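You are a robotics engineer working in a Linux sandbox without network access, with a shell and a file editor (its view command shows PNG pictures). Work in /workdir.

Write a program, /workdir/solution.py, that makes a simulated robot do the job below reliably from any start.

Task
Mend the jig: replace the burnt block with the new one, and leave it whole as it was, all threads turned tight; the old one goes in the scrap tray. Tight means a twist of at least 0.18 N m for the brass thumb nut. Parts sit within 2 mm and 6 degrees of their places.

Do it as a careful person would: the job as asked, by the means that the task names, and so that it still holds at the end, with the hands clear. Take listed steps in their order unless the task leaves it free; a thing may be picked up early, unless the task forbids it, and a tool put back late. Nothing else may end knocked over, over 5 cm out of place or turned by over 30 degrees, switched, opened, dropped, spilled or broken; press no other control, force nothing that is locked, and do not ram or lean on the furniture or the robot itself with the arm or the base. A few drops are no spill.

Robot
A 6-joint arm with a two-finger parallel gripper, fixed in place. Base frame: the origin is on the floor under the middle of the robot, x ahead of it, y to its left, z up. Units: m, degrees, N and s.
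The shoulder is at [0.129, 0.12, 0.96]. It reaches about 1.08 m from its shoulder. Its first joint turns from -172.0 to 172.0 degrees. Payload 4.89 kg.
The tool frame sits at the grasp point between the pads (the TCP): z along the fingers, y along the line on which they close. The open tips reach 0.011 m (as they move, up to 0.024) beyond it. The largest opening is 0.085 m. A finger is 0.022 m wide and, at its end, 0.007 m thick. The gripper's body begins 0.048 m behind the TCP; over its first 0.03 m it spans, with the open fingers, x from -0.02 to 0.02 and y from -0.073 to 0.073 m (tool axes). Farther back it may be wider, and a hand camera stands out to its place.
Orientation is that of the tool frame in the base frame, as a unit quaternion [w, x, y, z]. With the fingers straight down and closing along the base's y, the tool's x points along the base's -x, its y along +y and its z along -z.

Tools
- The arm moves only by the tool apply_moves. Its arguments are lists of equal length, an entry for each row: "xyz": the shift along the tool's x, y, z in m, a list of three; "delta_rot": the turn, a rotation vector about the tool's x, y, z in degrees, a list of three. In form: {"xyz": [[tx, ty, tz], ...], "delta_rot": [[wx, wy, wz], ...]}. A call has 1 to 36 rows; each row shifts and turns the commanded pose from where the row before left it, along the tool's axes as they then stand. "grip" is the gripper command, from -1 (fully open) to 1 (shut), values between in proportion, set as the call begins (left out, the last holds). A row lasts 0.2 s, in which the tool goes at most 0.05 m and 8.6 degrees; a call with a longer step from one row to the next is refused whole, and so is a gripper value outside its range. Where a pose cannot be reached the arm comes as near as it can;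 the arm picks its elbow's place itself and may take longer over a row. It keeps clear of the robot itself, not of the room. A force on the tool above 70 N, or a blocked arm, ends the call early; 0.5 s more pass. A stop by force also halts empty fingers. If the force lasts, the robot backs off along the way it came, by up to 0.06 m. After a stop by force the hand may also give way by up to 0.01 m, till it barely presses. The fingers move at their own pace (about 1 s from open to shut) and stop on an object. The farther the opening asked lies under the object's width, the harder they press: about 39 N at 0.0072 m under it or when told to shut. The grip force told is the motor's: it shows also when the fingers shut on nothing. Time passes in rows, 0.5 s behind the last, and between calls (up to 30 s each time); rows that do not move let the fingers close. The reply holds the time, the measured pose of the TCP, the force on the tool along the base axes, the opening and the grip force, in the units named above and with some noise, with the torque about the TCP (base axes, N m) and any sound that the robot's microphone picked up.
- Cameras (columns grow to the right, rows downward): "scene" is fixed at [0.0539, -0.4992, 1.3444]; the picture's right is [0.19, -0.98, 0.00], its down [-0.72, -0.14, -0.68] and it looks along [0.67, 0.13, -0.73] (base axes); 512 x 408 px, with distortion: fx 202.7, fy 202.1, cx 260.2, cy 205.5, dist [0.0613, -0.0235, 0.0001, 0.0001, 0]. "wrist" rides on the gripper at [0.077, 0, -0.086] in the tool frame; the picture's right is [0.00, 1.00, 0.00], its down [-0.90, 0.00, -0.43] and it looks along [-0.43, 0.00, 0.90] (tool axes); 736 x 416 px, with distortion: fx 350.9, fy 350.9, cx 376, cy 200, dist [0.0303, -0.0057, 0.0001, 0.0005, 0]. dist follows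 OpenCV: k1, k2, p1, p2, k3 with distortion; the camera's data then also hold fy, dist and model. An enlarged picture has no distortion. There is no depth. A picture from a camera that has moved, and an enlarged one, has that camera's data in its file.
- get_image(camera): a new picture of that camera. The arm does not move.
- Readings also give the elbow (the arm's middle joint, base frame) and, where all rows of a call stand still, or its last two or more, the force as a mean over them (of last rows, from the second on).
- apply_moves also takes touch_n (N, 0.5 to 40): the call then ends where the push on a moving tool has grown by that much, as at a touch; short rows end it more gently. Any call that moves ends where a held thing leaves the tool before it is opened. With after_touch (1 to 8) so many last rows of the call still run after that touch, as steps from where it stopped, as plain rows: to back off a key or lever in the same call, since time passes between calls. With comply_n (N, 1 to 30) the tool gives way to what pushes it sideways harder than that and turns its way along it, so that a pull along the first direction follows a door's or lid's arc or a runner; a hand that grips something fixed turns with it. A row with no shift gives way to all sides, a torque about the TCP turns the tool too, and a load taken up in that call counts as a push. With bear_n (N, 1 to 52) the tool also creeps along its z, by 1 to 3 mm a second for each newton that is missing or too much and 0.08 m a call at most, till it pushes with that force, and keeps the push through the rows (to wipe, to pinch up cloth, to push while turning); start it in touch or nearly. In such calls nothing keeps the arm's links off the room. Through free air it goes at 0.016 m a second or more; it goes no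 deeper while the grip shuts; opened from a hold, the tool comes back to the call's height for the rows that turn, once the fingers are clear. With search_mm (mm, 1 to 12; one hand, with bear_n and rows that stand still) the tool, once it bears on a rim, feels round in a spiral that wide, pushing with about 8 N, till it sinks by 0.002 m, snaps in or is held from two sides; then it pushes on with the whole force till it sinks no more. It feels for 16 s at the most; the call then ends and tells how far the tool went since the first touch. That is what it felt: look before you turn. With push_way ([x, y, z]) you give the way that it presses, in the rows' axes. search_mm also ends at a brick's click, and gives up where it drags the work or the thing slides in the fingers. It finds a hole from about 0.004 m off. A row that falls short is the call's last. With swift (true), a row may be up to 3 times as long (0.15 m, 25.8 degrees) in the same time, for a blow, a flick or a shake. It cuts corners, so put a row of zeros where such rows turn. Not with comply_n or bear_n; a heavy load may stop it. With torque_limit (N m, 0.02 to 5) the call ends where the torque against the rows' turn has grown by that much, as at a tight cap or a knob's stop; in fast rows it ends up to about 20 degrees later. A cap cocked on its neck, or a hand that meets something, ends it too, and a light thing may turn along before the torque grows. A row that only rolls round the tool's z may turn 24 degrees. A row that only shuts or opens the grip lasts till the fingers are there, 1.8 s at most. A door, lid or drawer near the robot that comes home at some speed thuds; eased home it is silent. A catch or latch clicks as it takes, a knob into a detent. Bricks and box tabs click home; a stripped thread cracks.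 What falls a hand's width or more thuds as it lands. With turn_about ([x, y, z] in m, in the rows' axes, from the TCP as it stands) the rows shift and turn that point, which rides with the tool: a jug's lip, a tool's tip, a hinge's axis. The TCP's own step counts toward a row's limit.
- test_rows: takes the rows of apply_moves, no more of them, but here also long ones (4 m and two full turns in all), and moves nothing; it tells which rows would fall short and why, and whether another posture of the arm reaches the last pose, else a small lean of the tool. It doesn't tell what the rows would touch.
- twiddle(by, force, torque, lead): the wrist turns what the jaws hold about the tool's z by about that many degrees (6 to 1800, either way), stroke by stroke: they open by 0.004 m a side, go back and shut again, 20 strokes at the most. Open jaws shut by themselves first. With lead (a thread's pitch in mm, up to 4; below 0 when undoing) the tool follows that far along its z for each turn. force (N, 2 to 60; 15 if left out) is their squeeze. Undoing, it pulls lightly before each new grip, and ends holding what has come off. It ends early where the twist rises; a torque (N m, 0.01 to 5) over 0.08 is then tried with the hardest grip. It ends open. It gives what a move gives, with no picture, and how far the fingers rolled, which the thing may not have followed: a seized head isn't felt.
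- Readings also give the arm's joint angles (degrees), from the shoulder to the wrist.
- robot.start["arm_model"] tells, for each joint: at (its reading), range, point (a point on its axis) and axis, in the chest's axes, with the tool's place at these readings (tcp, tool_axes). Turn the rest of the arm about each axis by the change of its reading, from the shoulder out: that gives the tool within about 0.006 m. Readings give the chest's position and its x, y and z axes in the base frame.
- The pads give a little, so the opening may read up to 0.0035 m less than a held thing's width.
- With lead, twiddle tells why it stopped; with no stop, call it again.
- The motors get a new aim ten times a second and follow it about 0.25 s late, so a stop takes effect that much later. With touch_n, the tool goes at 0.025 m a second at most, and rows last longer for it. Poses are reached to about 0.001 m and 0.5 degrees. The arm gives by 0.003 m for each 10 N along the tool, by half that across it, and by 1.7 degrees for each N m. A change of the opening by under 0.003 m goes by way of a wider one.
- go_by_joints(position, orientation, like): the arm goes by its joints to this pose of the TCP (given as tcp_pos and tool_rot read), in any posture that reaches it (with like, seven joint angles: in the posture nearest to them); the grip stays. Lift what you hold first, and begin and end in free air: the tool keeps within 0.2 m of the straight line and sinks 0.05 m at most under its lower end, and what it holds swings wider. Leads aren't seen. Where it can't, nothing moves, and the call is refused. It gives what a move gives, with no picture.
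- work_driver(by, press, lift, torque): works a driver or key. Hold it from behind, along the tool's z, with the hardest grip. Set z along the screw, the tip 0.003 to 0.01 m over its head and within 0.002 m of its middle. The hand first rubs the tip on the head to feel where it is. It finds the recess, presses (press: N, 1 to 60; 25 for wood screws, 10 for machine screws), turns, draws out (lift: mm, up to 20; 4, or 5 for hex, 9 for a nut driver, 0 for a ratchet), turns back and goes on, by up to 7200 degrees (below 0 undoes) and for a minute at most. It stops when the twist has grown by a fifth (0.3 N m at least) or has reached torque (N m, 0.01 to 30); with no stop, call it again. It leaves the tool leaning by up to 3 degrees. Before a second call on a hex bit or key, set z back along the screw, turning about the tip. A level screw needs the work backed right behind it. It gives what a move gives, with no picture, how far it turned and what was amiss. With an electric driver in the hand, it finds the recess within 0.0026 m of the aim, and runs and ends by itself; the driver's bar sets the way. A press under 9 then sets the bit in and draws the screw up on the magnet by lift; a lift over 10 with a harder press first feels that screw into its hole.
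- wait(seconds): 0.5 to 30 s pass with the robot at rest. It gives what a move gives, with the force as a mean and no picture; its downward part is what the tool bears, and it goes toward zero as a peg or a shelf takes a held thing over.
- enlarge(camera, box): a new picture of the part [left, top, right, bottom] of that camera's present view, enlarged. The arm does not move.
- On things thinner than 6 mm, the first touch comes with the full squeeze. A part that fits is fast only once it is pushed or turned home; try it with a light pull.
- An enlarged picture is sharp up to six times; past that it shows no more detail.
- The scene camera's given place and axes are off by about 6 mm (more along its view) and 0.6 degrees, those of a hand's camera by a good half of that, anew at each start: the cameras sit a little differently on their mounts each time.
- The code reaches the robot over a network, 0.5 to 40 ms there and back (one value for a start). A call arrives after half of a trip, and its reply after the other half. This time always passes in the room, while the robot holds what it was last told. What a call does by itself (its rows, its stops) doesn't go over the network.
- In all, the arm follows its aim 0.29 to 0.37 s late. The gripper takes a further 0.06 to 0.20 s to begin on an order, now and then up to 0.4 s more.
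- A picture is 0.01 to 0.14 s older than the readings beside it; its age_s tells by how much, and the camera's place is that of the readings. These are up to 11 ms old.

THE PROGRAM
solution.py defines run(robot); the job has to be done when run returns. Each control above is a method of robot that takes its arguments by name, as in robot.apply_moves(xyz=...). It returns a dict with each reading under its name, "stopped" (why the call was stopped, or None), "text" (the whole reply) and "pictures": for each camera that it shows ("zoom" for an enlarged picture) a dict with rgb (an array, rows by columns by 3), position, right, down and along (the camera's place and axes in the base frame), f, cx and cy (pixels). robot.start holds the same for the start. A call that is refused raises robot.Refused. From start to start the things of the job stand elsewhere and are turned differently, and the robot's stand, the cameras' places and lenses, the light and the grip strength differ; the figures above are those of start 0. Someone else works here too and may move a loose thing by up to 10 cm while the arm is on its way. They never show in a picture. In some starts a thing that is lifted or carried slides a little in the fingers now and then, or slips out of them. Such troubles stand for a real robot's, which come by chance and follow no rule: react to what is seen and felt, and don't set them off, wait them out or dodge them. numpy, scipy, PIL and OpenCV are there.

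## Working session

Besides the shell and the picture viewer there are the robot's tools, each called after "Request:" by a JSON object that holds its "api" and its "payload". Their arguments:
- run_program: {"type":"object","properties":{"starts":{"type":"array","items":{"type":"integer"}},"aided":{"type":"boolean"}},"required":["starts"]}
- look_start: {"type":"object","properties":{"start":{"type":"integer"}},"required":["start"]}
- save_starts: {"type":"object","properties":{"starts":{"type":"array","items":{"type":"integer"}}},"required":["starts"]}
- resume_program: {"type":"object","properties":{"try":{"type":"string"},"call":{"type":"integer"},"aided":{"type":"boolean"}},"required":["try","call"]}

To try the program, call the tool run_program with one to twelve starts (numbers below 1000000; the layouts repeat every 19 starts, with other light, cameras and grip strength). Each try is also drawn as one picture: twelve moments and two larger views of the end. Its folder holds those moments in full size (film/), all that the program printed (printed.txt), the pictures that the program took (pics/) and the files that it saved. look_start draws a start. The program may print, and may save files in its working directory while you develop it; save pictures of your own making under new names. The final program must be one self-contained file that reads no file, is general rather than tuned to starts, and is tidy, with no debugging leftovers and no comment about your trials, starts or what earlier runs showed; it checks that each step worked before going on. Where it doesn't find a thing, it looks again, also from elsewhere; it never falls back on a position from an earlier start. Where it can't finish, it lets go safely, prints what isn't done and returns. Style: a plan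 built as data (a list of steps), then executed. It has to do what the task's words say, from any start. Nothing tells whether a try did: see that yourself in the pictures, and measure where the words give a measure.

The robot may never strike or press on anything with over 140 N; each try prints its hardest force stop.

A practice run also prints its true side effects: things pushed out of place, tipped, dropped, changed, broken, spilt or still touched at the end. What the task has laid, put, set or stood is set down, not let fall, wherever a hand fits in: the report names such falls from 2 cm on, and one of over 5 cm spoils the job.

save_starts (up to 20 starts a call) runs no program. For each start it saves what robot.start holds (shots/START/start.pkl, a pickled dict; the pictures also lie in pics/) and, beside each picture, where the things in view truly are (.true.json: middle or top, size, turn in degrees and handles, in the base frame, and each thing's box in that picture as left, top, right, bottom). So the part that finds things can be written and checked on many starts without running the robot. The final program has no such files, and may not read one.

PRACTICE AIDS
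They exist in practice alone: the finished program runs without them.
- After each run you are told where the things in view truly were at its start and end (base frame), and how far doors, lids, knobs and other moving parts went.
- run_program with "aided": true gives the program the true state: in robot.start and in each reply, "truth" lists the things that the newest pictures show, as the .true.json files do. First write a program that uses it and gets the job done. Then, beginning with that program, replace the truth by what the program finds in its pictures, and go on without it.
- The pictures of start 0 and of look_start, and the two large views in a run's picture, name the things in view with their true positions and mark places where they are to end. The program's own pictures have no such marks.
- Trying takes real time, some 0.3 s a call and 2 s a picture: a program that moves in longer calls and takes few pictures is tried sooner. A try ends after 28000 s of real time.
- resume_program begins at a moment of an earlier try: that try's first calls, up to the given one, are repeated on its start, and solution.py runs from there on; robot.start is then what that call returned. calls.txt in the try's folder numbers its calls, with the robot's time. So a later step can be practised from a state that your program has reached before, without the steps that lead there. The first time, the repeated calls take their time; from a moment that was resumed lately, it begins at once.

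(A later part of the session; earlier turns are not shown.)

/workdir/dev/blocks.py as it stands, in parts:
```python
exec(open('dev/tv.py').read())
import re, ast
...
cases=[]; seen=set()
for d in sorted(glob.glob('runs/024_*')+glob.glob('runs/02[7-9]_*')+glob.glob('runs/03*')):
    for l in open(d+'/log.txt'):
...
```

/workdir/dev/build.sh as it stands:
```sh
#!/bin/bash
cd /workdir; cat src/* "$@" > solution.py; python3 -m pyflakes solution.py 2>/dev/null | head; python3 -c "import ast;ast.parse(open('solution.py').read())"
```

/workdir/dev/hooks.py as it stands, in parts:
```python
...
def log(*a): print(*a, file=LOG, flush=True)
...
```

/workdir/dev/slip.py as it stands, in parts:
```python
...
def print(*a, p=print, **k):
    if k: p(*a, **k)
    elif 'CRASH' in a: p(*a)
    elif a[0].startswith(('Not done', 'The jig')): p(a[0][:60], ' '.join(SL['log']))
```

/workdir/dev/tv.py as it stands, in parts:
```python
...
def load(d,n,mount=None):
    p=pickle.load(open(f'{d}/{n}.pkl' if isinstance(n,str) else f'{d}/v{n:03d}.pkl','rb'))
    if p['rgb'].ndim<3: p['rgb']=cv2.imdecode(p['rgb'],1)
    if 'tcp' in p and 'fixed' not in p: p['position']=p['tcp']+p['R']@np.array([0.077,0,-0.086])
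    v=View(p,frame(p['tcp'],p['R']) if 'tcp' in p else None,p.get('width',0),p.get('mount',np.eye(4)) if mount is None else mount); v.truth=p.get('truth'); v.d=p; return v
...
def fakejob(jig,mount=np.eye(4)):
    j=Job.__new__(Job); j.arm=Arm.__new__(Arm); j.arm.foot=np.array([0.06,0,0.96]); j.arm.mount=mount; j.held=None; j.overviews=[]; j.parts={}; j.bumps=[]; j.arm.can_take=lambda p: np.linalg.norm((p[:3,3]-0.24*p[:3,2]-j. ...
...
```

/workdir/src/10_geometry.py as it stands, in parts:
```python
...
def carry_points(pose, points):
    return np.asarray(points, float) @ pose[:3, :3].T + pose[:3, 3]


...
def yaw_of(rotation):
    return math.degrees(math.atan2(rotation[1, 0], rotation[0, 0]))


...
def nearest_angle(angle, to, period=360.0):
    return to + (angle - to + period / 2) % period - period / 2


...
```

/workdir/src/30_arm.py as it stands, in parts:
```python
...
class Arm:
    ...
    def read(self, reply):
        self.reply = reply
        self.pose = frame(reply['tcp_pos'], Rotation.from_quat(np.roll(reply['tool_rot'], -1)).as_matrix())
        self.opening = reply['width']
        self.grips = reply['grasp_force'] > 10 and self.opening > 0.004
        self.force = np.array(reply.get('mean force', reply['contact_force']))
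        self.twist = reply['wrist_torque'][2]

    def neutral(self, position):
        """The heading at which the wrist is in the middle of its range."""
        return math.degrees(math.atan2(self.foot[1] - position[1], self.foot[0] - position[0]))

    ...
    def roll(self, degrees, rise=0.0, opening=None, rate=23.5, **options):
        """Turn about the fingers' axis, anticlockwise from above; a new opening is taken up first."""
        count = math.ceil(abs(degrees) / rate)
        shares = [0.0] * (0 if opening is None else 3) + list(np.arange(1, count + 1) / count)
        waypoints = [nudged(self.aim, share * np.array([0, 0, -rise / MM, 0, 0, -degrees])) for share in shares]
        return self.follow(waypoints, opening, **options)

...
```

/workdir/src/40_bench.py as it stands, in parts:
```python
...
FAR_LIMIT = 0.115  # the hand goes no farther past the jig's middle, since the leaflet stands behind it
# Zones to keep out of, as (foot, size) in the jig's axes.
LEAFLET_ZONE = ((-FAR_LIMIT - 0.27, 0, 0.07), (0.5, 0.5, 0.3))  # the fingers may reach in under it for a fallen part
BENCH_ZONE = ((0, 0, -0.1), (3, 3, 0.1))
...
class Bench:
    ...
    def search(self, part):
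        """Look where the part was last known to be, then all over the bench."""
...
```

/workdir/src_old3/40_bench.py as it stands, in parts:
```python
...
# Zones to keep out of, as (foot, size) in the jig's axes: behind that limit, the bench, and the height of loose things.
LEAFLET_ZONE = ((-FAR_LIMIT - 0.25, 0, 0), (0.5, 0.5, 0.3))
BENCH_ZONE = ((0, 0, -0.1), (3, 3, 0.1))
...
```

Request:
{"api": "run_program", "payload": {"starts": [1,3,4,8,15,16,0,2,5,6,14,17], "aided": true}}

```text
start 1: the program ran to its end; ended at 1084 s after 647 calls; force stops 0; side effects: none; picture: runs/030_start1/film.png
truly, at the start (base frame, m): orange clamp plate middle [0.7, -0.56, 0.797], turned 180.0 degrees; new block middle [0.678, -0.427, 0.765], turned -108.0 degrees; brass thumb nut middle [0.748, -0.56, 0.81], turned -180.0 degrees; brass thumb nut middle [0.652, -0.56, 0.81], turned -180.0 degrees; scrap tray top [0.402, -0.604, 0.754], turned -36.0 degrees; scrap tray middle [0.402, -0.604, 0.765], turned -36.0 degrees
truly, at the end (base frame, m): orange clamp plate middle [0.7, -0.56, 0.797], turned -180.0 degrees; new block middle [0.7, -0.56, 0.789], turned 0.0 degrees; brass thumb nut middle [0.748, -0.56, 0.81], turned -55.0 degrees; brass thumb nut middle [0.652, -0.56, 0.81], turned 126.0 degrees; burnt block middle [0.403, -0.605, 0.769], turned 144.0 degrees; scrap tray top [0.402, -0.604, 0.754], turned -36.0 degrees; scrap tray middle [0.402, -0.604, 0.765], turned -36.0 degrees
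The jig is mended. r nut ok 147s plate ok 68s plate ok 170s r nut ok 208s r nut ok 179s

start 3: the program ran to its end; ended at 972 s after 600 calls; force stops 0; side effects: tj burnt was dropped, not set down; picture: runs/030_start3/film.png
truly, at the start (base frame, m): orange clamp plate middle [0.785, 0.205, 0.797], turned -135.0 degrees; new block middle [0.893, 0.15, 0.765], turned 111.0 degrees; brass thumb nut middle [0.819, 0.239, 0.81], turned -135.0 degrees; brass thumb nut middle [0.751, 0.171, 0.81], turned -135.0 degrees; burnt block middle [0.785, 0.205, 0.789], turned -135.0 degrees; scrap tray top [0.614, 0.031, 0.754], turned 106.0 degrees; scrap tray middle [0.614, 0.031, 0.765], turned 106.0 degrees
truly, at the end (base frame, m): orange clamp plate middle [0.786, 0.205, 0.797], turned -135.0 degrees; new block middle [0.785, 0.205, 0.789], turned -135.0 degrees; brass thumb nut middle [0.819, 0.239, 0.81], turned -85.0 degrees; brass thumb nut middle [0.751, 0.171, 0.81], turned -141.0 degrees; burnt block middle [0.614, 0.03, 0.769], turned 107.0 degrees; scrap tray top [0.614, 0.031, 0.754], turned 106.0 degrees; scrap tray middle [0.614, 0.031, 0.765], turned 106.0 degrees
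The jig is mended. r nut ok 148s plate ok 128s block ok 100s plate ok 83s

start 4: the program ran to its end; ended at 1354 s after 960 calls; force stops 0; side effects: none; picture: runs/030_start4/film.png
truly, at the start (base frame, m): orange clamp plate middle [0.65, -0.56, 0.797], turned 180.0 degrees; new block middle [0.454, -0.553, 0.765], turned -138.0 degrees; brass thumb nut middle [0.698, -0.56, 0.81], turned -180.0 degrees; brass thumb nut middle [0.602, -0.56, 0.81], turned -180.0 degrees; burnt block middle [0.65, -0.56, 0.789], turned 180.0 degrees; scrap tray top [0.388, -0.656, 0.754], turned 175.0 degrees
truly, at the end (base frame, m): orange clamp plate middle [0.65, -0.56, 0.797], turned 180.0 degrees; new block middle [0.65, -0.56, 0.789], turned 0.0 degrees; brass thumb nut middle [0.555, -0.456, 0.757], turned 103.0 degrees; burnt block middle [0.391, -0.656, 0.769], turned 175.0 degrees; scrap tray top [0.388, -0.656, 0.754], turned 175.0 degrees; scrap tray middle [0.388, -0.656, 0.765], turned 175.0 degrees
Not done: screw on the near nut; screw on the far nut; tight plate ok 70s plate ok 83s r nut FAIL 862s

start 8: the program ran to its end; ended at 1087 s after 693 calls; force stops 0; side effects: tj burnt was dropped, not set down; picture: runs/030_start8/film.png
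truly, at the start (base frame, m): orange clamp plate middle [0.65, -0.51, 0.797], turned 180.0 degrees; new block middle [0.519, -0.374, 0.765], turned 96.0 degrees; brass thumb nut middle [0.698, -0.51, 0.81], turned -180.0 degrees; brass thumb nut middle [0.602, -0.51, 0.81], turned -180.0 degrees; burnt block middle [0.65, -0.51, 0.789], turned 180.0 degrees; scrap tray top [0.472, -0.591, 0.754], turned 103.0 degrees; scrap tray middle [0.472, -0.591, 0.765], turned 103.0 degrees
truly, at the end (base frame, m): orange clamp plate middle [0.65, -0.51, 0.797], turned -180.0 degrees; new block middle [0.65, -0.51, 0.789], turned 180.0 degrees; brass thumb nut middle [0.517, -0.452, 0.757], turned 116.0 degrees; brass thumb nut middle [0.987, -0.509, 0.764], turned 148.0 degrees; burnt block middle [0.472, -0.592, 0.769], turned 104.0 degrees; scrap tray top [0.472, -0.591, 0.754], turned 103.0 degrees; scrap tray middle [0.472, -0.591, 0.765], turned 103.0 degrees
Not done: screw on the near nut; screw on the far nut; tight r nut ok 163s r nut ok 168s block ok 90s r nut FAIL 488s

start 15: the program ran to its end; ended at 1035 s after 561 calls; force stops 0; side effects: none; picture: runs/030_start15/film.png
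truly, at the start (base frame, m): orange clamp plate middle [0.65, -0.56, 0.797], turned 180.0 degrees; new block middle [0.476, -0.659, 0.765], turned -133.0 degrees; brass thumb nut middle [0.698, -0.56, 0.81], turned -180.0 degrees; brass thumb nut middle [0.602, -0.56, 0.81], turned -180.0 degrees; burnt block middle [0.65, -0.56, 0.789], turned 180.0 degrees; scrap tray top [0.482, -0.466, 0.754], turned -112.0 degrees; scrap tray middle [0.482, -0.466, 0.765], turned -112.0 degrees
truly, at the end (base frame, m): orange clamp plate middle [0.65, -0.56, 0.797], turned -180.0 degrees; new block middle [0.65, -0.56, 0.789], turned 0.0 degrees; brass thumb nut middle [0.698, -0.56, 0.81], turned 26.0 degrees; brass thumb nut middle [0.602, -0.56, 0.81], turned 71.0 degrees; burnt block middle [0.482, -0.467, 0.769], turned 68.0 degrees; scrap tray top [0.482, -0.466, 0.754], turned -112.0 degrees; scrap tray middle [0.482, -0.466, 0.765], turned -112.0 degrees
The jig is mended. r nut ok 173s block ok 91s block ok 88s

start 16: the program ran to its end; ended at 917 s after 498 calls; force stops 0; side effects: none; picture: runs/030_start16/film.png
truly, at the start (base frame, m): orange clamp plate middle [0.65, -0.56, 0.797], turned 180.0 degrees; new block middle [0.476, -0.627, 0.765], turned 122.0 degrees; brass thumb nut middle [0.698, -0.56, 0.81], turned -180.0 degrees; brass thumb nut middle [0.602, -0.56, 0.81], turned -180.0 degrees; burnt block middle [0.65, -0.56, 0.789], turned 180.0 degrees; scrap tray top [0.365, -0.61, 0.754], turned -102.0 degrees; scrap tray middle [0.365, -0.61, 0.765], turned -102.0 degrees
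truly, at the end (base frame, m): orange clamp plate middle [0.65, -0.56, 0.797], turned 180.0 degrees; new block middle [0.65, -0.56, 0.789], turned -180.0 degrees; brass thumb nut middle [0.698, -0.56, 0.81], turned -160.0 degrees; brass thumb nut middle [0.602, -0.56, 0.81], turned 138.0 degrees; burnt block middle [0.363, -0.623, 0.766], turned 168.0 degrees; scrap tray top [0.365, -0.61, 0.754], turned -102.0 degrees; scrap tray middle [0.365, -0.61, 0.765], turned -102.0 degrees
The jig is mended. r nut ok 168s block ok 110s

start 0: the program ran to its end; ended at 1268 s after 767 calls; force stops 0; side effects: none; picture: runs/030_start0/film.png
truly, at the start (base frame, m): orange clamp plate middle [0.65, -0.61, 0.797], turned 180.0 degrees; new block middle [0.507, -0.483, 0.765], turned -163.0 degrees; brass thumb nut middle [0.698, -0.61, 0.81], turned -180.0 degrees; brass thumb nut middle [0.602, -0.61, 0.81], turned -180.0 degrees; scrap tray top [0.463, -0.743, 0.754], turned -177.0 degrees
truly, at the end (base frame, m): orange clamp plate middle [0.65, -0.61, 0.797], turned -180.0 degrees; new block middle [0.65, -0.61, 0.789], turned -180.0 degrees; brass thumb nut middle [0.698, -0.61, 0.81], turned 173.0 degrees; brass thumb nut middle [0.602, -0.61, 0.81], turned 62.0 degrees; burnt block middle [0.463, -0.743, 0.769], turned -86.0 degrees; scrap tray top [0.463, -0.743, 0.754], turned -177.0 degrees; scrap tray middle [0.463, -0.743, 0.765], turned -177.0 degrees
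The jig is mended. r nut ok 202s plate ok 119s block ok 86s block ok 238s plate ok 73s

start 2: the program ran to its end; ended at 937 s after 563 calls; force stops 0; side effects: none; picture: runs/030_start2/film.png
truly, at the start (base frame, m): orange clamp plate middle [0.7, -0.51, 0.797], turned 180.0 degrees; new block middle [0.669, -0.386, 0.765], turned 41.0 degrees; brass thumb nut middle [0.748, -0.51, 0.81], turned -180.0 degrees; brass thumb nut middle [0.652, -0.51, 0.81], turned -180.0 degrees; scrap tray top [0.428, -0.646, 0.754], turned 173.0 degrees
truly, at the end (base frame, m): orange clamp plate middle [0.7, -0.51, 0.797], turned -180.0 degrees; new block middle [0.7, -0.51, 0.789], turned 0.0 degrees; brass thumb nut middle [0.748, -0.51, 0.81], turned -168.0 degrees; brass thumb nut middle [0.652, -0.51, 0.81], turned -147.0 degrees; burnt block middle [0.429, -0.645, 0.769], turned 174.0 degrees; scrap tray top [0.428, -0.646, 0.754], turned 173.0 degrees; scrap tray middle [0.428, -0.646, 0.765], turned 173.0 degrees
The jig is mended. plate ok 62s block ok 86s block ok 77s plate ok 82s r nut ok 170s

start 5: the program ran to its end; ended at 1216 s after 725 calls; force stops 0; side effects: none; picture: runs/030_start5/film.png
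truly, at the start (base frame, m): orange clamp plate middle [0.65, -0.51, 0.797], turned 180.0 degrees; new block middle [0.411, -0.593, 0.765], turned -137.0 degrees; brass thumb nut middle [0.698, -0.51, 0.81], turned -180.0 degrees; brass thumb nut middle [0.602, -0.51, 0.81], turned -180.0 degrees; burnt block middle [0.65, -0.51, 0.789], turned 180.0 degrees; scrap tray top [0.296, -0.572, 0.754], turned 175.0 degrees; scrap tray middle [0.296, -0.572, 0.765], turned 175.0 degrees
truly, at the end (base frame, m): orange clamp plate middle [0.65, -0.51, 0.797], turned -180.0 degrees; new block middle [0.65, -0.51, 0.789], turned 0.0 degrees; brass thumb nut middle [0.698, -0.51, 0.81], turned -166.0 degrees; brass thumb nut middle [0.602, -0.51, 0.81], turned -60.0 degrees; burnt block middle [0.298, -0.571, 0.769], turned 176.0 degrees; scrap tray top [0.296, -0.572, 0.754], turned 175.0 degrees; scrap tray middle [0.296, -0.572, 0.765], turned 175.0 degrees
The jig is mended. r nut ok 209s plate ok 65s block ok 96s plate ok 97s r nut ok 328s

start 6: the program ran to its end; ended at 1032 s after 597 calls; force stops 0; side effects: none; picture: runs/030_start6/film.png
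truly, at the start (base frame, m): orange clamp plate middle [0.82, 0.24, 0.797], turned -135.0 degrees; new block middle [0.74, 0.107, 0.765], turned 51.0 degrees; brass thumb nut middle [0.854, 0.274, 0.81], turned -135.0 degrees; brass thumb nut middle [0.786, 0.206, 0.81], turned -135.0 degrees; scrap tray top [0.66, -0.016, 0.754], turned -99.0 degrees
truly, at the end (base frame, m): orange clamp plate middle [0.821, 0.241, 0.797], turned -135.0 degrees; new block middle [0.82, 0.24, 0.789], turned 45.0 degrees; brass thumb nut middle [0.854, 0.274, 0.81], turned 2.0 degrees; brass thumb nut middle [0.786, 0.206, 0.81], turned 9.0 degrees; burnt block middle [0.66, -0.018, 0.769], turned -100.0 degrees; scrap tray top [0.66, -0.017, 0.754], turned -100.0 degrees; scrap tray middle [0.66, -0.017, 0.765], turned -100.0 degrees
The jig is mended. r nut ok 144s r nut ok 202s block ok 93s plate ok 83s r nut ok 177s

start 14: the program ran to its end; ended at 1016 s after 570 calls; force stops 0; side effects: none; picture: runs/030_start14/film.png
truly, at the start (base frame, m): orange clamp plate middle [0.6, -0.61, 0.797], turned 180.0 degrees; new block middle [0.375, -0.676, 0.765], turned -55.0 degrees; brass thumb nut middle [0.648, -0.61, 0.81], turned -180.0 degrees; brass thumb nut middle [0.552, -0.61, 0.81], turned -180.0 degrees; burnt block middle [0.6, -0.61, 0.789], turned 180.0 degrees; scrap tray top [0.434, -0.49, 0.754], turned 61.0 degrees; scrap tray middle [0.434, -0.49, 0.765], turned 61.0 degrees
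truly, at the end (base frame, m): orange clamp plate middle [0.599, -0.61, 0.797], turned -180.0 degrees; new block middle [0.6, -0.61, 0.789], turned 0.0 degrees; brass thumb nut middle [0.648, -0.61, 0.81], turned -150.0 degrees; brass thumb nut middle [0.552, -0.61, 0.81], turned 135.0 degrees; burnt block middle [0.433, -0.491, 0.769], turned -30.0 degrees; scrap tray top [0.434, -0.49, 0.754], turned 61.0 degrees; scrap tray middle [0.434, -0.49, 0.765], turned 61.0 degrees
The jig is mended. block ok 92s plate ok 89s r nut ok 283s

start 17: the program ran to its end; ended at 1054 s after 606 calls; force stops 0; side effects: tj burnt was dropped, not set down; picture: runs/030_start17/film.png
truly, at the start (base frame, m): orange clamp plate middle [0.6, -0.51, 0.797], turned 180.0 degrees; new block middle [0.545, -0.417, 0.765], turned 64.0 degrees; brass thumb nut middle [0.648, -0.51, 0.81], turned -180.0 degrees; brass thumb nut middle [0.552, -0.51, 0.81], turned -180.0 degrees; burnt block middle [0.6, -0.51, 0.789], turned 180.0 degrees; scrap tray top [0.26, -0.587, 0.754], turned -167.0 degrees; scrap tray middle [0.26, -0.587, 0.765], turned -167.0 degrees
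truly, at the end (base frame, m): orange clamp plate middle [0.6, -0.51, 0.797], turned -180.0 degrees; new block middle [0.6, -0.51, 0.789], turned -180.0 degrees; brass thumb nut middle [0.648, -0.51, 0.81], turned -2.0 degrees; brass thumb nut middle [0.552, -0.51, 0.81], turned -151.0 degrees; burnt block middle [0.262, -0.588, 0.769], turned 12.0 degrees; scrap tray top [0.26, -0.587, 0.754], turned -167.0 degrees; scrap tray middle [0.26, -0.587, 0.765], turned -167.0 degrees
The jig is mended. r nut ok 156s plate ok 69s block ok 119s block ok 138s plate ok 77s
```

```bash
cd /workdir; for s in 3 8 17; do d=runs/030_start$s; echo == $s; awk '/^STEP scrap/,/^STEP fit/' $d/log.txt | grep -E "DROP|STUDY|TROUBLE|put\.|let_go|carry.follow|grasp.feel" | cut -c1-165 | sed -E 's/T\[[^]]*\]//; s/ +/ /g'; grep -h "dropped\|fall\|fell" $d/printed.txt | head -3; done; ls runs/030_start3 | grep -v pkl
```

```text
== 3
251 t430 grasp.feel.follow r7 p[785.4 204.3 806.8] h-135.1 l[ 0. -0.1] F[0.6 0. 1.2] w40.4 g0 
253 t433 grasp.feel.follow r8 p[784.7 205.5 834.5] h-135.1 l[ 0. -0.1] F[-0.1 0. 0.3] w24.0 g40 heard: pop
255 t447 go.carry.follow r22 p[612.7 33.7 821.3] h-253.9 l[-0.2 -0. ] F[-0.1 -0.5 0.4] w24.0 g40 
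DROP burnt block view 55 t 452
TROUBLE dropped
STUDY burnt block view 62 True guess [635.68 31.67 770.05] got [631.15 27.13 773.76] tilt 90 true ([0.632, 0.033, 0.774], 90, [0.754, 0.794])
286 t495 grasp.feel.follow r8 p[631.7 37. 799.3] h86.8 l[ -0. -25.] F[ 0.6 -1. 0.5] w40.3 g0 
288 t499 grasp.feel.follow r8 p[631.1 37.4 827.7] h86.8 l[ -0. -25.] F[-0.6 -0.1 -0.2] w24.3 g40 
290 t502 go.carry.follow r8 p[614.3 31.3 840.1] h-253.6 l[-0.2 -0. ] F[ 0.4 -0.6 -0.6] w24.3 g40 
296 t510 go.carry.follow r10 p[620.7 8.4 821.6] h-253.5 l[-0.2 55.2] F[ 0.5 -0.7 -0.7] w24.3 g40 
298 t513 put.feel.follow r16 p[620.8 7.7 780.2] h-253.6 l[-0.1 55.1] F[0.3 0.3 0.7] w24.3 g40 stopped in row 12: TOUCH
299 t514 let_go.set_opening.follow r1 p[620.8 7.7 780.2] h-253.6 l[-0.1 55.1] F[ 0.1 0.1 -0.1] w38.9 g0 
301 t517 put.look.rest r0 p[621.5 6.7 865.5] h-253.6 l[-0.1 55.1] F[-0.1 -0.1 0. ] w38.9 g0 
 view 66 scrap.put.look
 view 67 put.confirm.look_closer
== 8
213 t425 grasp.feel.follow r8 p[ 649.7 -509.2 807.8] h-180.1 l[-0.1 0. ] F[ 1.2 -0.4 -0.1] w40.0 g0 
215 t429 grasp.feel.follow r8 p[ 650.1 -509.4 835.4] h-180.1 l[-0.1 0. ] F[-0.3 0.4 -0.5] w24.3 g38 heard: pop
217 t441 go.carry.follow r18 p[ 473.5 -587.1 825.4] h-257.5 l[-0.3 -0. ] F[-0.9 -0.1 -1. ] w24.3 g38 
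DROP burnt block view 44 t 446
TROUBLE dropped
STUDY burnt block view 51 True guess [ 470.67 -583.3 770.42] got [ 473.47 -589.22 762.68] tilt 1 true ([0.474, -0.589, 0.769], 0, [0.754, 0.783])
248 t489 grasp.feel.follow r7 p[ 474. -589.3 787. ] h-257.4 l[0.3 0.2] F[-0.9 -0.6 0.9] w40.2 g0 
250 t493 grasp.feel.follow r8 p[ 474.5 -589.6 814.7] h-257.4 l[0.3 0.2] F[ 0. 0.3 -1. ] w24.0 g38 
256 t500 put.feel.follow r17 p[ 472.8 -592.4 787.4] h-256.4 l[0. 0.6] F[0.7 0.1 1. ] w24.0 g38 stopped in row 12: TOUCH
257 t502 let_go.set_opening.follow r1 p[ 472.8 -592.4 787.4] h-256.4 l[0. 0.6] F[0.1 0.1 0.3] w38.1 g0 
259 t504 put.look.rest r0 p[ 473.1 -592.1 867.8] h-256.4 l[0. 0.6] F[0.1 0.1 0. ] w38.1 g0 
 view 55 scrap.put.look
 view 56 put.confirm.look_closer
== 17
196 t380 grasp.feel.follow r7 p[ 600.5 -509.8 807.1] h-180.0 l[0. 0.1] F[-0.1 0.3 0. ] w40.1 g0 
198 t384 grasp.feel.follow r8 p[ 600.4 -509.1 836. ] h-180.0 l[0.1 0.1] F[ 0. -0.8 -0.1] w23.9 g37 heard: pop
200 t403 go.carry.follow r30 p[ 263.9 -587.7 824. ] h-167.1 l[-0.3 0.2] F[-0.8 -0.1 -0.1] w23.9 g37 
DROP burnt block view 37 t 407
TROUBLE dropped
STUDY burnt block view 44 True guess [ 259.09 -597.31 770.53] got [ 258.82 -596.06 765.25] tilt 90 true ([0.255, -0.6, 0.766], 90, [0.754, 0.778])
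231 t448 grasp.feel.follow r7 p[ 255.6 -599.2 788.7] h-129.0 l[ -0.1 -11.9] F[ 0.3 -0.6 -1.1] w56.4 g0 
233 t452 grasp.feel.follow r8 p[ 255.9 -599.7 817. ] h-129.0 l[ -0.1 -11.9] F[0. 0. 0.6] w39.7 g37 
235 t456 go.carry.follow r9 p[ 260.5 -587.2 827.6] h-167.5 l[-0.1 0.1] F[ 0. 0.4 -0.7] w39.7 g36 
241 t465 go.carry.follow r14 p[ 266. -605.7 818.7] h-257.5 l[ 0.2 55.2] F[-0.4 0.4 -1. ] w39.7 g37 
243 t469 put.feel.follow r17 p[ 265.8 -605.3 780. ] h-257.4 l[ 0. 55.1] F[0.6 0. 0.3] w39.7 g37 stopped in row 13: TOUCH
244 t471 let_go.set_opening.follow r1 p[ 265.6 -606.2 780.1] h-257.4 l[ 0. 55.1] F[ 0.1 -0.1 0.2] w53.4 g0 
STUDY burnt block view 57 True guess [ 261.94 -587.86 770.53] got [ 261.9 -588.46 763.38] tilt 1 true ([0.262, -0.588, 0.769], 0, [0.754, 0.783])
calls.txt
film
film.png
log.txt
pics
printed.txt
solution.py
```

```bash
cd /workdir; for s in 4 8; do d=runs/030_start$s; echo == $s; n=$(grep -n "^DROP near nut" $d/log.txt | tail -1 | cut -d: -f1); sed -n "$((n-4)),$((n+1))p" $d/log.txt | cut -c1-165; tail -n +$n $d/log.txt | grep -E "STUDY|TROUBLE" | head -5 | cut -c1-190; done
```

```text
== 4
   edges Nut at [ 648.59 -452.96  785.67] yaw 147.8 moved [-0.09 -0.14  0.43  0.01  0.08 -0.  ] share 0.99
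300 t501 carry.move.follow r1 p[ 647.5 -453.6  814.9] h-212.2 l[-0.1  0.1] F[-0.2  0.1 -0.5] T[ 0.03 -0.02 -0.01] w27.0 g42 
301 t506 go.carry.follow r12 p[ 607.7 -544.3  850. ] h-121.3 l[-0.2  0.3] F[ 0.   0.5 -1.2] T[ 0.03 -0.03  0.04] w27.0 g43 
302 t508 go.carry.follow r4 p[ 601.4 -559.4  848.9] h-106.3 l[-0.1  0.3] F[-0.2 -0.1 -0.2] T[ 0.   -0.03 -0.01] w38.9 g0 heard: thud
DROP near nut view 70 t 508
TROUBLE dropped
TROUBLE dropped
STUDY near nut view 77 False guess [ 726.   -550.34  770.43] got [ 601.21 -559.4   831.47] tilt 0 true ([0.555, -0.456, 0.757], 0, [0.75, 0.765])
STUDY near nut view 83 False guess [ 734.08 -579.58  770.43] got [ 601.21 -559.4   831.47] tilt 0 true ([0.555, -0.456, 0.757], 0, [0.75, 0.765])
STUDY near nut view 89 False guess [ 663.35 -568.51  770.43] got [ 601.21 -559.4   831.47] tilt 0 true ([0.555, -0.456, 0.757], 0, [0.75, 0.765])
STUDY near nut view 102 False guess [ 693.05 -583.33  770.43] got [ 601.21 -559.4   831.47] tilt 0 true ([0.555, -0.456, 0.757], 0, [0.75, 0.765])
== 8
   edges Nut at [ 650.06 -398.72  785.95] yaw 141.3 moved [ 0.05  0.03  0.1  -0.    0.    0.  ] share 1.00
345 t609 carry.move.follow r1 p[ 649.9 -398.7  816.8] h-218.7 l[-0.   0.3] F[-0.1 -0.8 -0.8] T[ 0.02 -0.02 -0.02] w26.8 g38 
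346 t614 go.carry.follow r11 p[ 615.1 -480.5  848.8] h-134.4 l[-0.3  0. ] F[ 0.2  0.9 -1.1] T[-0.02 -0.02 -0.01] w26.8 g38 
347 t616 go.carry.follow r4 p[ 609.  -495.4  848.8] h-118.8 l[-0.2  0. ] F[-0.1  0.1  0.3] T[0.01 0.02 0.03] w39.2 g0 
DROP near nut view 86 t 616
TROUBLE dropped
TROUBLE dropped
STUDY near nut view 93 False guess [ 661.45 -518.53  770.42] got [ 608.94 -495.37  831.05] tilt 0 true ([0.517, -0.452, 0.757], 0, [0.75, 0.765])
TROUBLE the near nut is not to be seen
STUDY near nut view 107 False guess [ 661.31 -518.65  770.42] got [ 608.94 -495.37  831.05] tilt 0 true ([0.517, -0.452, 0.757], 0, [0.75, 0.765])
TROUBLE the near nut is not to be seen
```

```bash
cd /workdir; cat > /tmp/a.py <<'EOF'
exec(open('dev/tv.py').read())
import re,ast
for d in sorted(glob.glob('runs/02[6-9]_*')+glob.glob('runs/03*')):
    L=open(d+'/log.txt').read().split('\n')
    for i,l in enumerate(L):
        if 'TROUBLE' in l and 'left the tool' in l: print('REAL',d[5:],re.sub(r' +',' ',L[i-1])[:90])
out=[]
for d in sorted(glob.glob('runs/02[8-9]_*')+glob.glob('runs/03*')):
    L=open(d+'/log.txt').read().split('\n'); jig=None
    for i,l in enumerate(L):
        m=re.match(r'DROP (\w+) nut view (\d+)',l)
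        if m:
            v=pickle.load(open(f'{d}/v{int(m[2]):03d}.pkl','rb')); jig=v['jig']; j=fakejob(jig)
            side=math.copysign(1, nearest_angle(j.arm.neutral(jig[:3, 3]) - yaw_of(jig), 0))
            at=np.array(re.search(r'p\[(.*?)\]',L[i-2])[1].split(),float)/1e3
            s=next((x for x in L[i:i+400] if x.startswith('STUDY') and 'True guess' in x or x.startswith('RESULT')),'')
            f=lambda p:(carry_points(np.linalg.inv(jig),p)*(1,side,1)*1e3).round().astype(int)[:2]
            if s.startswith('STUDY'):
                t=ast.literal_eval(s.split('true ')[1]); out.append('%s %s->%s t%d'%(m[1][0],f(at),f(t[0]),t[1]))
            else: out.append('%s %s->LOST'%(m[1][0],f(at)))
print(len(out)); print('; '.join(re.sub(r' +',' ',o) for o in out))
EOF
python3 /tmp/a.py
```

```text
REAL 026_start100 67 t133 go.move.follow r10 p[ 604.5 -500.3 867.4] h-108.7 l[ 0.1 -0.1] F[0.8 0. 0. ] T[-0.
REAL 026_start100 538 t882 go.move.follow r10 p[ 297.3 -571.1 918.1] h-184.7 l[-0. -0.3] F[ 0.4 -0.5 0.2] T[
REAL 027_start4 450 t676 go.move.follow r16 p[ 552.9 -468.1 869.1] h-221.4 l[0. 0.1] F[ 0.3 -0.4 0.5] T[0.
REAL 027_start5 149 t283 grasp.set_opening.follow r1 p[ 618.4 -424.2 793.9] h-183.6 l[31.8 13. ] F[-0.4 1.
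REAL 027_start5 217 t358 grasp.set_opening.follow r1 p[ 677.1 -427.9 790.8] h-176.4 l[ 34.8 -10.4] F[-0.2 
REAL 027_start9 70 t142 go.move.follow r3 p[ 556.1 -549.6 866.6] h-115.1 l[0.3 0. ] F[1.1 0.8 0.7] T[-0.05
REAL 027_start9 323 t502 go.move.follow r1 p[ 602.1 -559.6 870.9] h-180.3 l[-0.2 -0.1] F[ 0.1 -0.8 0.1] T[
REAL 028_start13 123 t263 go.carry.follow r19 p[680.7 68. 845.7] h-135.0 l[-0.2 -0.1] F[0.7 0.2 0.4] T[-0.0
REAL 028_start13 364 t564 go.carry.follow r10 p[719.8 119.6 849.8] h-89.6 l[ 0. -0.] F[-0.5 -0.7 -0.5] T[0.
REAL 028_start15 180 t348 go.carry.follow r26 p[ 642.1 -561.2 846.3] h-179.9 l[-0.2 0.1] F[-0.8 0.4 0.6] T[
REAL 028_start17 176 t340 go.carry.follow r18 p[ 620.6 -497.3 850.4] h-111.9 l[ 0.2 -0.1] F[-0.1 -0.5 -0.4]
REAL 028_start5 353 t588 grasp.feel.follow r8 p[ 400.6 -431.8 786.6] h-180.2 l[0. 0.2] F[-0.3 -0.1 -0.4] T
REAL 028_start5 398 t636 grasp.feel.follow r8 p[ 421.2 -349.3 791.8] h-180.8 l[-0.1 -0.1] F[ 0.1 0.2 -0.2]
REAL 028_start8 234 t429 grasp.feel.follow r8 p[ 471.5 -495.5 796.7] h-227.2 l[ 28.7 -23.2] F[0. 0.1 0.2] 
REAL 029_start4 436 t713 grasp.feel.follow r8 p[ 648. -457.6 802.6] h-213.4 l[-0.3 -0. ] F[ 0.6 -0.1 -1. ]
REAL 030_start0 222 t425 grasp.feel.follow r8 p[ 504.4 -566.6 816.6] h-187.0 l[ -0.5 -11.1] F[-0.6 0.6 1. 
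REAL 030_start0 394 t679 go.carry.follow r25 p[ 576.5 -504.7 827.3] h-205.9 l[-0.1 16.5] F[ 0.7 1.2 -1.2] 
REAL 030_start5 96 t184 grasp.feel.follow r8 p[ 626.6 -419.4 799. ] h-69.9 l[ 2.9 -11.8] F[-0.7 0.6 1.4] TTraceback (most recent call last):
  File "/tmp/a.py", line 15, in <module>
    at=np.array(re.search(r'p\[(.*?)\]',L[i-2])[1].split(),float)/1e3
                ~~~~~~~~~~~~~~~~~~~~~~~~~~~~~~~^^^
TypeError: 'NoneType' object is not subscriptable
```

```bash
cd /workdir; sed -i "s/at=np.array(re.search(r'p\\\\\[(.\*?)\\\\\]',L\[i-2\])\[1\]/at=np.array(re.search(r' p\\\\[(.*?)\\\\]',next(x for x in L[i::-1] if ' p[' in x))[1]/" /tmp/a.py; python3 /tmp/a.py | grep -v ^REAL
```

```text
57
n [ 6 100]->[14 89] t0; f [151 1]->[118 -30] t180; f [ 85 -69]->[ 64 -95] t180; f [ 19 -39]->[ 4 -38] t90; n [41 13]->[48 41] t90; n [17 90]->[ 73 149] t180; f [25 52]->[-24 88] t0; n [48 0]->[42 19] t0; n [ 93 -63]->[104 -80] t180; n [101 -97]->[ 44 -108] t180; n [48 1]->[ 54 -10] t48; n [39 20]->[42 12] t44; f [79 89]->[62 77] t0; n [29 47]->[21 98] t180; f [ 73 -114]->[ 73 -113] t0; n [ 3 102]->[ 8 90] t0; f [61 76]->[169 -2] t90; n [39 19]->[48 20] t90; n [ 77 -45]->[ 82 -70] t180; n [23 58]->[30 38] t47; f [102 98]->[103 99] t0; n [40 19]->[48 0] t0; f [ 70 -88]->[ 53 -76] t0; n [27 48]->[23 73] t0; n [ 1 106]->[ 5 96] t0; n [ 68 100]->[117 150] t0; n [ 1 101]->[ 3 94] t0; f [-20 -16]->[-128 -45] t180; n [29 50]->[36 39] t90; f [ 7 38]->LOST; n [27 55]->[35 36] t90; f [-16 -30]->[-14 -63] t90; f [69 84]->[107 100] t180; n [14 65]->[ 15 109] t180; f [100 101]->[100 101] t0; f [ 7 38]->LOST; f [ 98 102]->[ 87 100] t0; n [48 0]->[41 13] t18; f [11 0]->[-26 4] t90; n [100 -82]->[ 90 -64] t0; n [48 -1]->[ 45 -14] t45; f [ 0 31]->[19 43] t0; n [13 77]->[-47 83] t180; f [21 -9]->[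 22 -107] t180; n [29 50]->[ 37 145] t180; f [163 1]->[143 -20] t90; n [ 103 -105]->[ 103 -106] t0; f [ 97 103]->[106 97] t0; n [48 1]->LOST; n [18 69]->[23 95] t180; n [22 63]->[ 62 134] t180; n [ 11 106]->[14 98] t0; f [ 66 -105]->[ 45 -65] t81; n [37 31]->[33 46] t0; n [16 77]->[ 21 125] t90; f [92 44]->[159 45] t0; n [41 15]->LOST
```

```bash
cd /workdir; python3 - <<'EOF'
def sub(f,a,b):
    s=open(f).read(); assert s.count(a)==1,(f,a,s.count(a)); open(f,'w').write(s.replace(a,b))
sub('src/40_bench.py',"LEAFLET_ZONE = ((-FAR_LIMIT - 0.27, 0, 0.07), (0.5, 0.5, 0.3))  # the fingers may reach in under it for a fallen part","LEAFLET_ZONE = ((-FAR_LIMIT - 0.25, 0, 0), (0.5, 0.5, 0.3))")
EOF
awk '/^STEP tighten .*near/,/^STEP tighten .*far/' runs/030_start2/log.txt | cut -c1-140 | sed -E 's/ +/ /g' | tail -26
python3 - <<'EOF'
import re,glob,numpy as np
R=[]
for f in sorted(glob.glob('runs/02[6-9]_*/log.txt')+glob.glob('runs/03*/log.txt')):
    for blk in open(f).read().split('STEP ')[1:]:
        if blk.startswith('tighten'):
            rows=[l for l in blk.split('\n') if 'tighten.roll.follow r1 ' in l][-8:]
            if len(rows)<8: continue
            F=np.array([re.search(r'F\[(.*?)\]',l)[1].split() for l in rows],float); T=np.array([re.search(r'T\[(.*?)\]',l)[1].split() for l in rows],float)
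            R.append((np.sort(T[:,2])[-2],np.median(T[:,2]),F[:,2].mean(),blk.count('tighten.set_opening')))
R=np.array(R); print(len(R)); print(np.percentile(R,[0,5,25,50,75,100],axis=0).round(2)); print(np.corrcoef(R[:,1],R[:,2])[0,1])
EOF
```

```text
493 t860 go.move.follow r1 p[ 652.5 -512.1 855.4] h-144.9 l[ 0. -0.1] F[ 0.3 -0.1 0.8] T[ 0. -0.01 -0.04] w40.4 g0 
494 t862 straddle.feel.follow r8 p[ 652. -511. 825.] h-145.0 l[ 0.1 -0.1] F[0.4 0.9 0.3] T[ 0. -0.01 0.01] w40.4 g0 
495 t864 tighten.set_opening.follow r1 p[ 651.5 -510.4 826.3] h-145.0 l[-0.1 -0. ] F[-1.8 2.3 2.6] T[ 0.14 0.18 -0.02] w27.0 g32 
496 t865 tighten.roll.follow r5 p[ 653. -511.9 826.1] h-245.1 l[0. 0.] F[ 0.4 -0.5 3.6] T[0.04 0.03 0.05] w27.2 g31 
497 t866 tighten.roll.follow r1 p[ 652.6 -511.4 826.1] h-249.6 l[ 0. -0.2] F[-0.3 -1.9 2.6] T[0. 0.03 0.27] w26.7 g32 
498 t867 tighten.roll.follow r1 p[ 652.3 -511.3 826.1] h-254.0 l[0. 0.] F[ 0.1 -0.1 3.4] T[0.02 0. 0.49] w27.2 g32 
499 t868 tighten.roll.follow r1 p[ 652.2 -511.2 826. ] h-259.1 l[ 0. -0.] F[-0.9 0.5 2.9] T[ 0.02 -0.09 0.35] w27.8 g32 
500 t868 tighten.roll.follow r1 p[ 652.1 -511. 826. ] h-264.3 l[ 0. -0.] F[-1.6 0.5 3.7] T[0.01 0.01 0.31] w28.2 g32 
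501 t869 tighten.roll.follow r1 p[ 652. -510.9 826. ] h-269.7 l[0. 0.] F[-0.5 0.5 3. ] T[-0.02 0.03 0.23] w27.6 g32 
502 t870 tighten.roll.follow r1 p[ 651.9 -511.5 826.1] h85.4 l[0.1 0.1] F[-1.2 0.5 3.1] T[-0.02 0.03 0.12] w27.6 g32 
503 t871 tighten.roll.follow r1 p[ 651.9 -511.2 826.1] h80.5 l[0.1 0.1] F[-3.6 0.7 3.1] T[-0.01 -0.03 0.17] w27.1 g32 
504 t872 tighten.roll.follow r1 p[ 651.8 -510.9 826.1] h75.9 l[ 0. -0.] F[-1.6 0.3 3.1] T[0.09 0.1 0.42] w27.1 g32 
505 t875 swing_back.roll.follow r9 p[ 652.2 -511.4 825.4] h-144.8 l[-0.1 -0. ] F[ 0.3 -0.5 -0.4] T[ 0. -0.01 0. ] w35.7 g0 
506 t876 tighten.set_opening.follow r1 p[ 651.5 -510.4 826. ] h-144.7 l[0. 0.] F[-2.2 2.6 2.1] T[-0.12 -0.06 0.02] w27.8 g32 
507 t878 tighten.roll.follow r5 p[ 652.4 -510.8 826.2] h-244.9 l[-0.1 0.1] F[-1.1 1.2 1.1] T[0.04 0.05 0.11] w27.5 g32 
508 t878 tighten.roll.follow r1 p[ 652.4 -511.4 826.2] h-249.8 l[ 0. -0.] F[-1.6 2.7 2. ] T[-0.06 -0.05 0.11] w27.3 g31 
509 t879 tighten.roll.follow r1 p[ 652.4 -511.7 826.2] h-254.3 l[0. 0.] F[0.4 0.7 3. ] T[-0.01 -0.02 0.44] w27.3 g32 
510 t880 tighten.roll.follow r1 p[ 652.2 -511.7 826.1] h-259.1 l[ 0. -0.] F[-1.1 -0.2 3.4] T[0. 0.04 0.38] w27.4 g32 
511 t881 tighten.roll.follow r1 p[ 652. -511.5 826.1] h-264.7 l[0. 0.] F[-0.3 0.2 1.8] T[0. 0.04 0.32] w27.9 g32 
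512 t882 tighten.roll.follow r1 p[ 651.9 -511.5 826.1] h-269.6 l[ 0. -0.] F[0. 0.3 3.4] T[ 0.02 -0.01 0.24] w27.9 g32 
513 t882 tighten.roll.follow r1 p[ 651.8 -511.3 826.2] h85.4 l[ 0. -0.] F[-1.1 -0.2 2.2] T[ 0.03 -0.12 0.13] w27.8 g32 
514 t883 tighten.roll.follow r1 p[ 651.7 -511.2 826.3] h80.5 l[0. 0.] F[-0.3 0.2 2.8] T[ 0. -0.01 0.15] w27.2 g32 
515 t884 tighten.roll.follow r1 p[ 651.9 -510.4 826.3] h75.6 l[ 0. -0.] F[-3.3 0. 3. ] T[-0.03 -0.06 0.41] w27.2 g32 
516 t886 let_go.set_opening.follow r1 p[ 652. -510.4 826.2] h75.6 l[ 0. -0.] F[ 0. 0. -0.4] T[-0.02 -0.02 -0.01] w41.3 g0 
517 t887 rise.move.follow r2 p[ 651.4 -512. 866.9] h75.0 l[ 0. -0.] F[ 0.7 -0.3 -0.5] T[0. 0.05 0.02] w41.3 g0 
STEP tighten ('far nut',)
86
[[ 0.31  0.16 -0.56  2.  ]
 [ 0.34  0.19  1.04  2.  ]
 [ 0.37  0.25  2.7   2.  ]
 [ 0.41  0.28  3.15  2.  ]
 [ 0.44  0.32  3.81  2.  ]
 [ 0.54  0.4   6.49  2.  ]]
0.3151011073177202
```

```bash
cd /workdir; dev/build.sh; awk 'length>120{print FILENAME":"FNR": "$0}' src/*; python3 - <<'EOF'
import ast,re,collections
src=open('solution.py').read(); t=ast.parse(src)
names=collections.Counter(re.findall(r'[A-Za-z_]\w*',src))
defs=set()
for n in ast.walk(t):
    if isinstance(n,(ast.FunctionDef,ast.ClassDef)): defs.add(n.name)
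    if isinstance(n,ast.Name) and isinstance(n.ctx,ast.Store): defs.add(n.id)
    if isinstance(n,ast.Attribute) and isinstance(n.ctx,ast.Store): defs.add(n.attr)
    if isinstance(n,ast.arg): defs.add(n.arg)
print([d for d in defs if names[d]<2])
for f in ast.walk(t):
    if isinstance(f,ast.FunctionDef):
        st={n.id for n in ast.walk(f) if isinstance(n,ast.Name) and isinstance(n.ctx,ast.Store)}|{a.arg for a in f.args.args}
        ld={n.id for n in ast.walk(f) if isinstance(n,ast.Name) and isinstance(n.ctx,ast.Load)}
        if st-ld-{'_'}: print(f.name,st-ld-{'_'})
EOF
```

```text
src/20_vision.py:203:         mask = cv2.morphologyEx((view.painted(*colour) & view.clear()).astype(np.uint8), cv2.MORPH_OPEN, np.ones((3, 3)))
src/20_vision.py:228:             fits += [fit_outline(shape, start @ frame((0, 0, 0), turn('z', yaw) @ turn('xy', rest)), sightings, (20,) * 6)
src/30_arm.py:125:         return self.view_of(self.robot.enlarge(camera='wrist', box=corners.astype(int).ravel().tolist())['pictures']['zoom'])
src/40_bench.py:5: FURTHER_VIEWS = ((0.02, 0, 0.16, 90, 0), (0.10, 0.14, 0.20, 90, 0), (0.35, 0.05, 0.20, 45, 0), (0.15, -0.05, 0.20, 180, 0))
src/40_bench.py:192:         grid = np.stack(np.meshgrid(np.arange(-0.15, 0.5, cell), np.arange(-0.35, 0.35, cell), [-PLATE_LEVEL]), -1)[:, :, 0]
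src/40_bench.py:270:         if share < part.shape.match or any(abs(pose[2, 3] - other.pose[2, 3]) < 0.008 for other in self.others_at(pose, part)):
src/40_bench.py:286:                 if all(apart(guess, place) > 0.02 for place in studied) and apart(guess, part.pose) < 0.2 + 0.05 * len(studied):
src/45_hand.py:20:             shifts = {share * (shape.size[0] - shape.size[1]) * (abs(line[0]) < 0.5) for share in (0, 0.25, -0.25, 0.5, -0.5)}
src/45_hand.py:30:                     cost = effort + 30 * (not usual or shift != 0) + 200 * abs(shift) + 3000 * shallow + 10 * (slack < 0.01)
src/50_plan.py:122:         """With the finger tips on the plate for the best grip, turn till the nut bears more than the twist asked for."""
[]
heading_and_lean {'x', 'y'}
patches {'self'}
```

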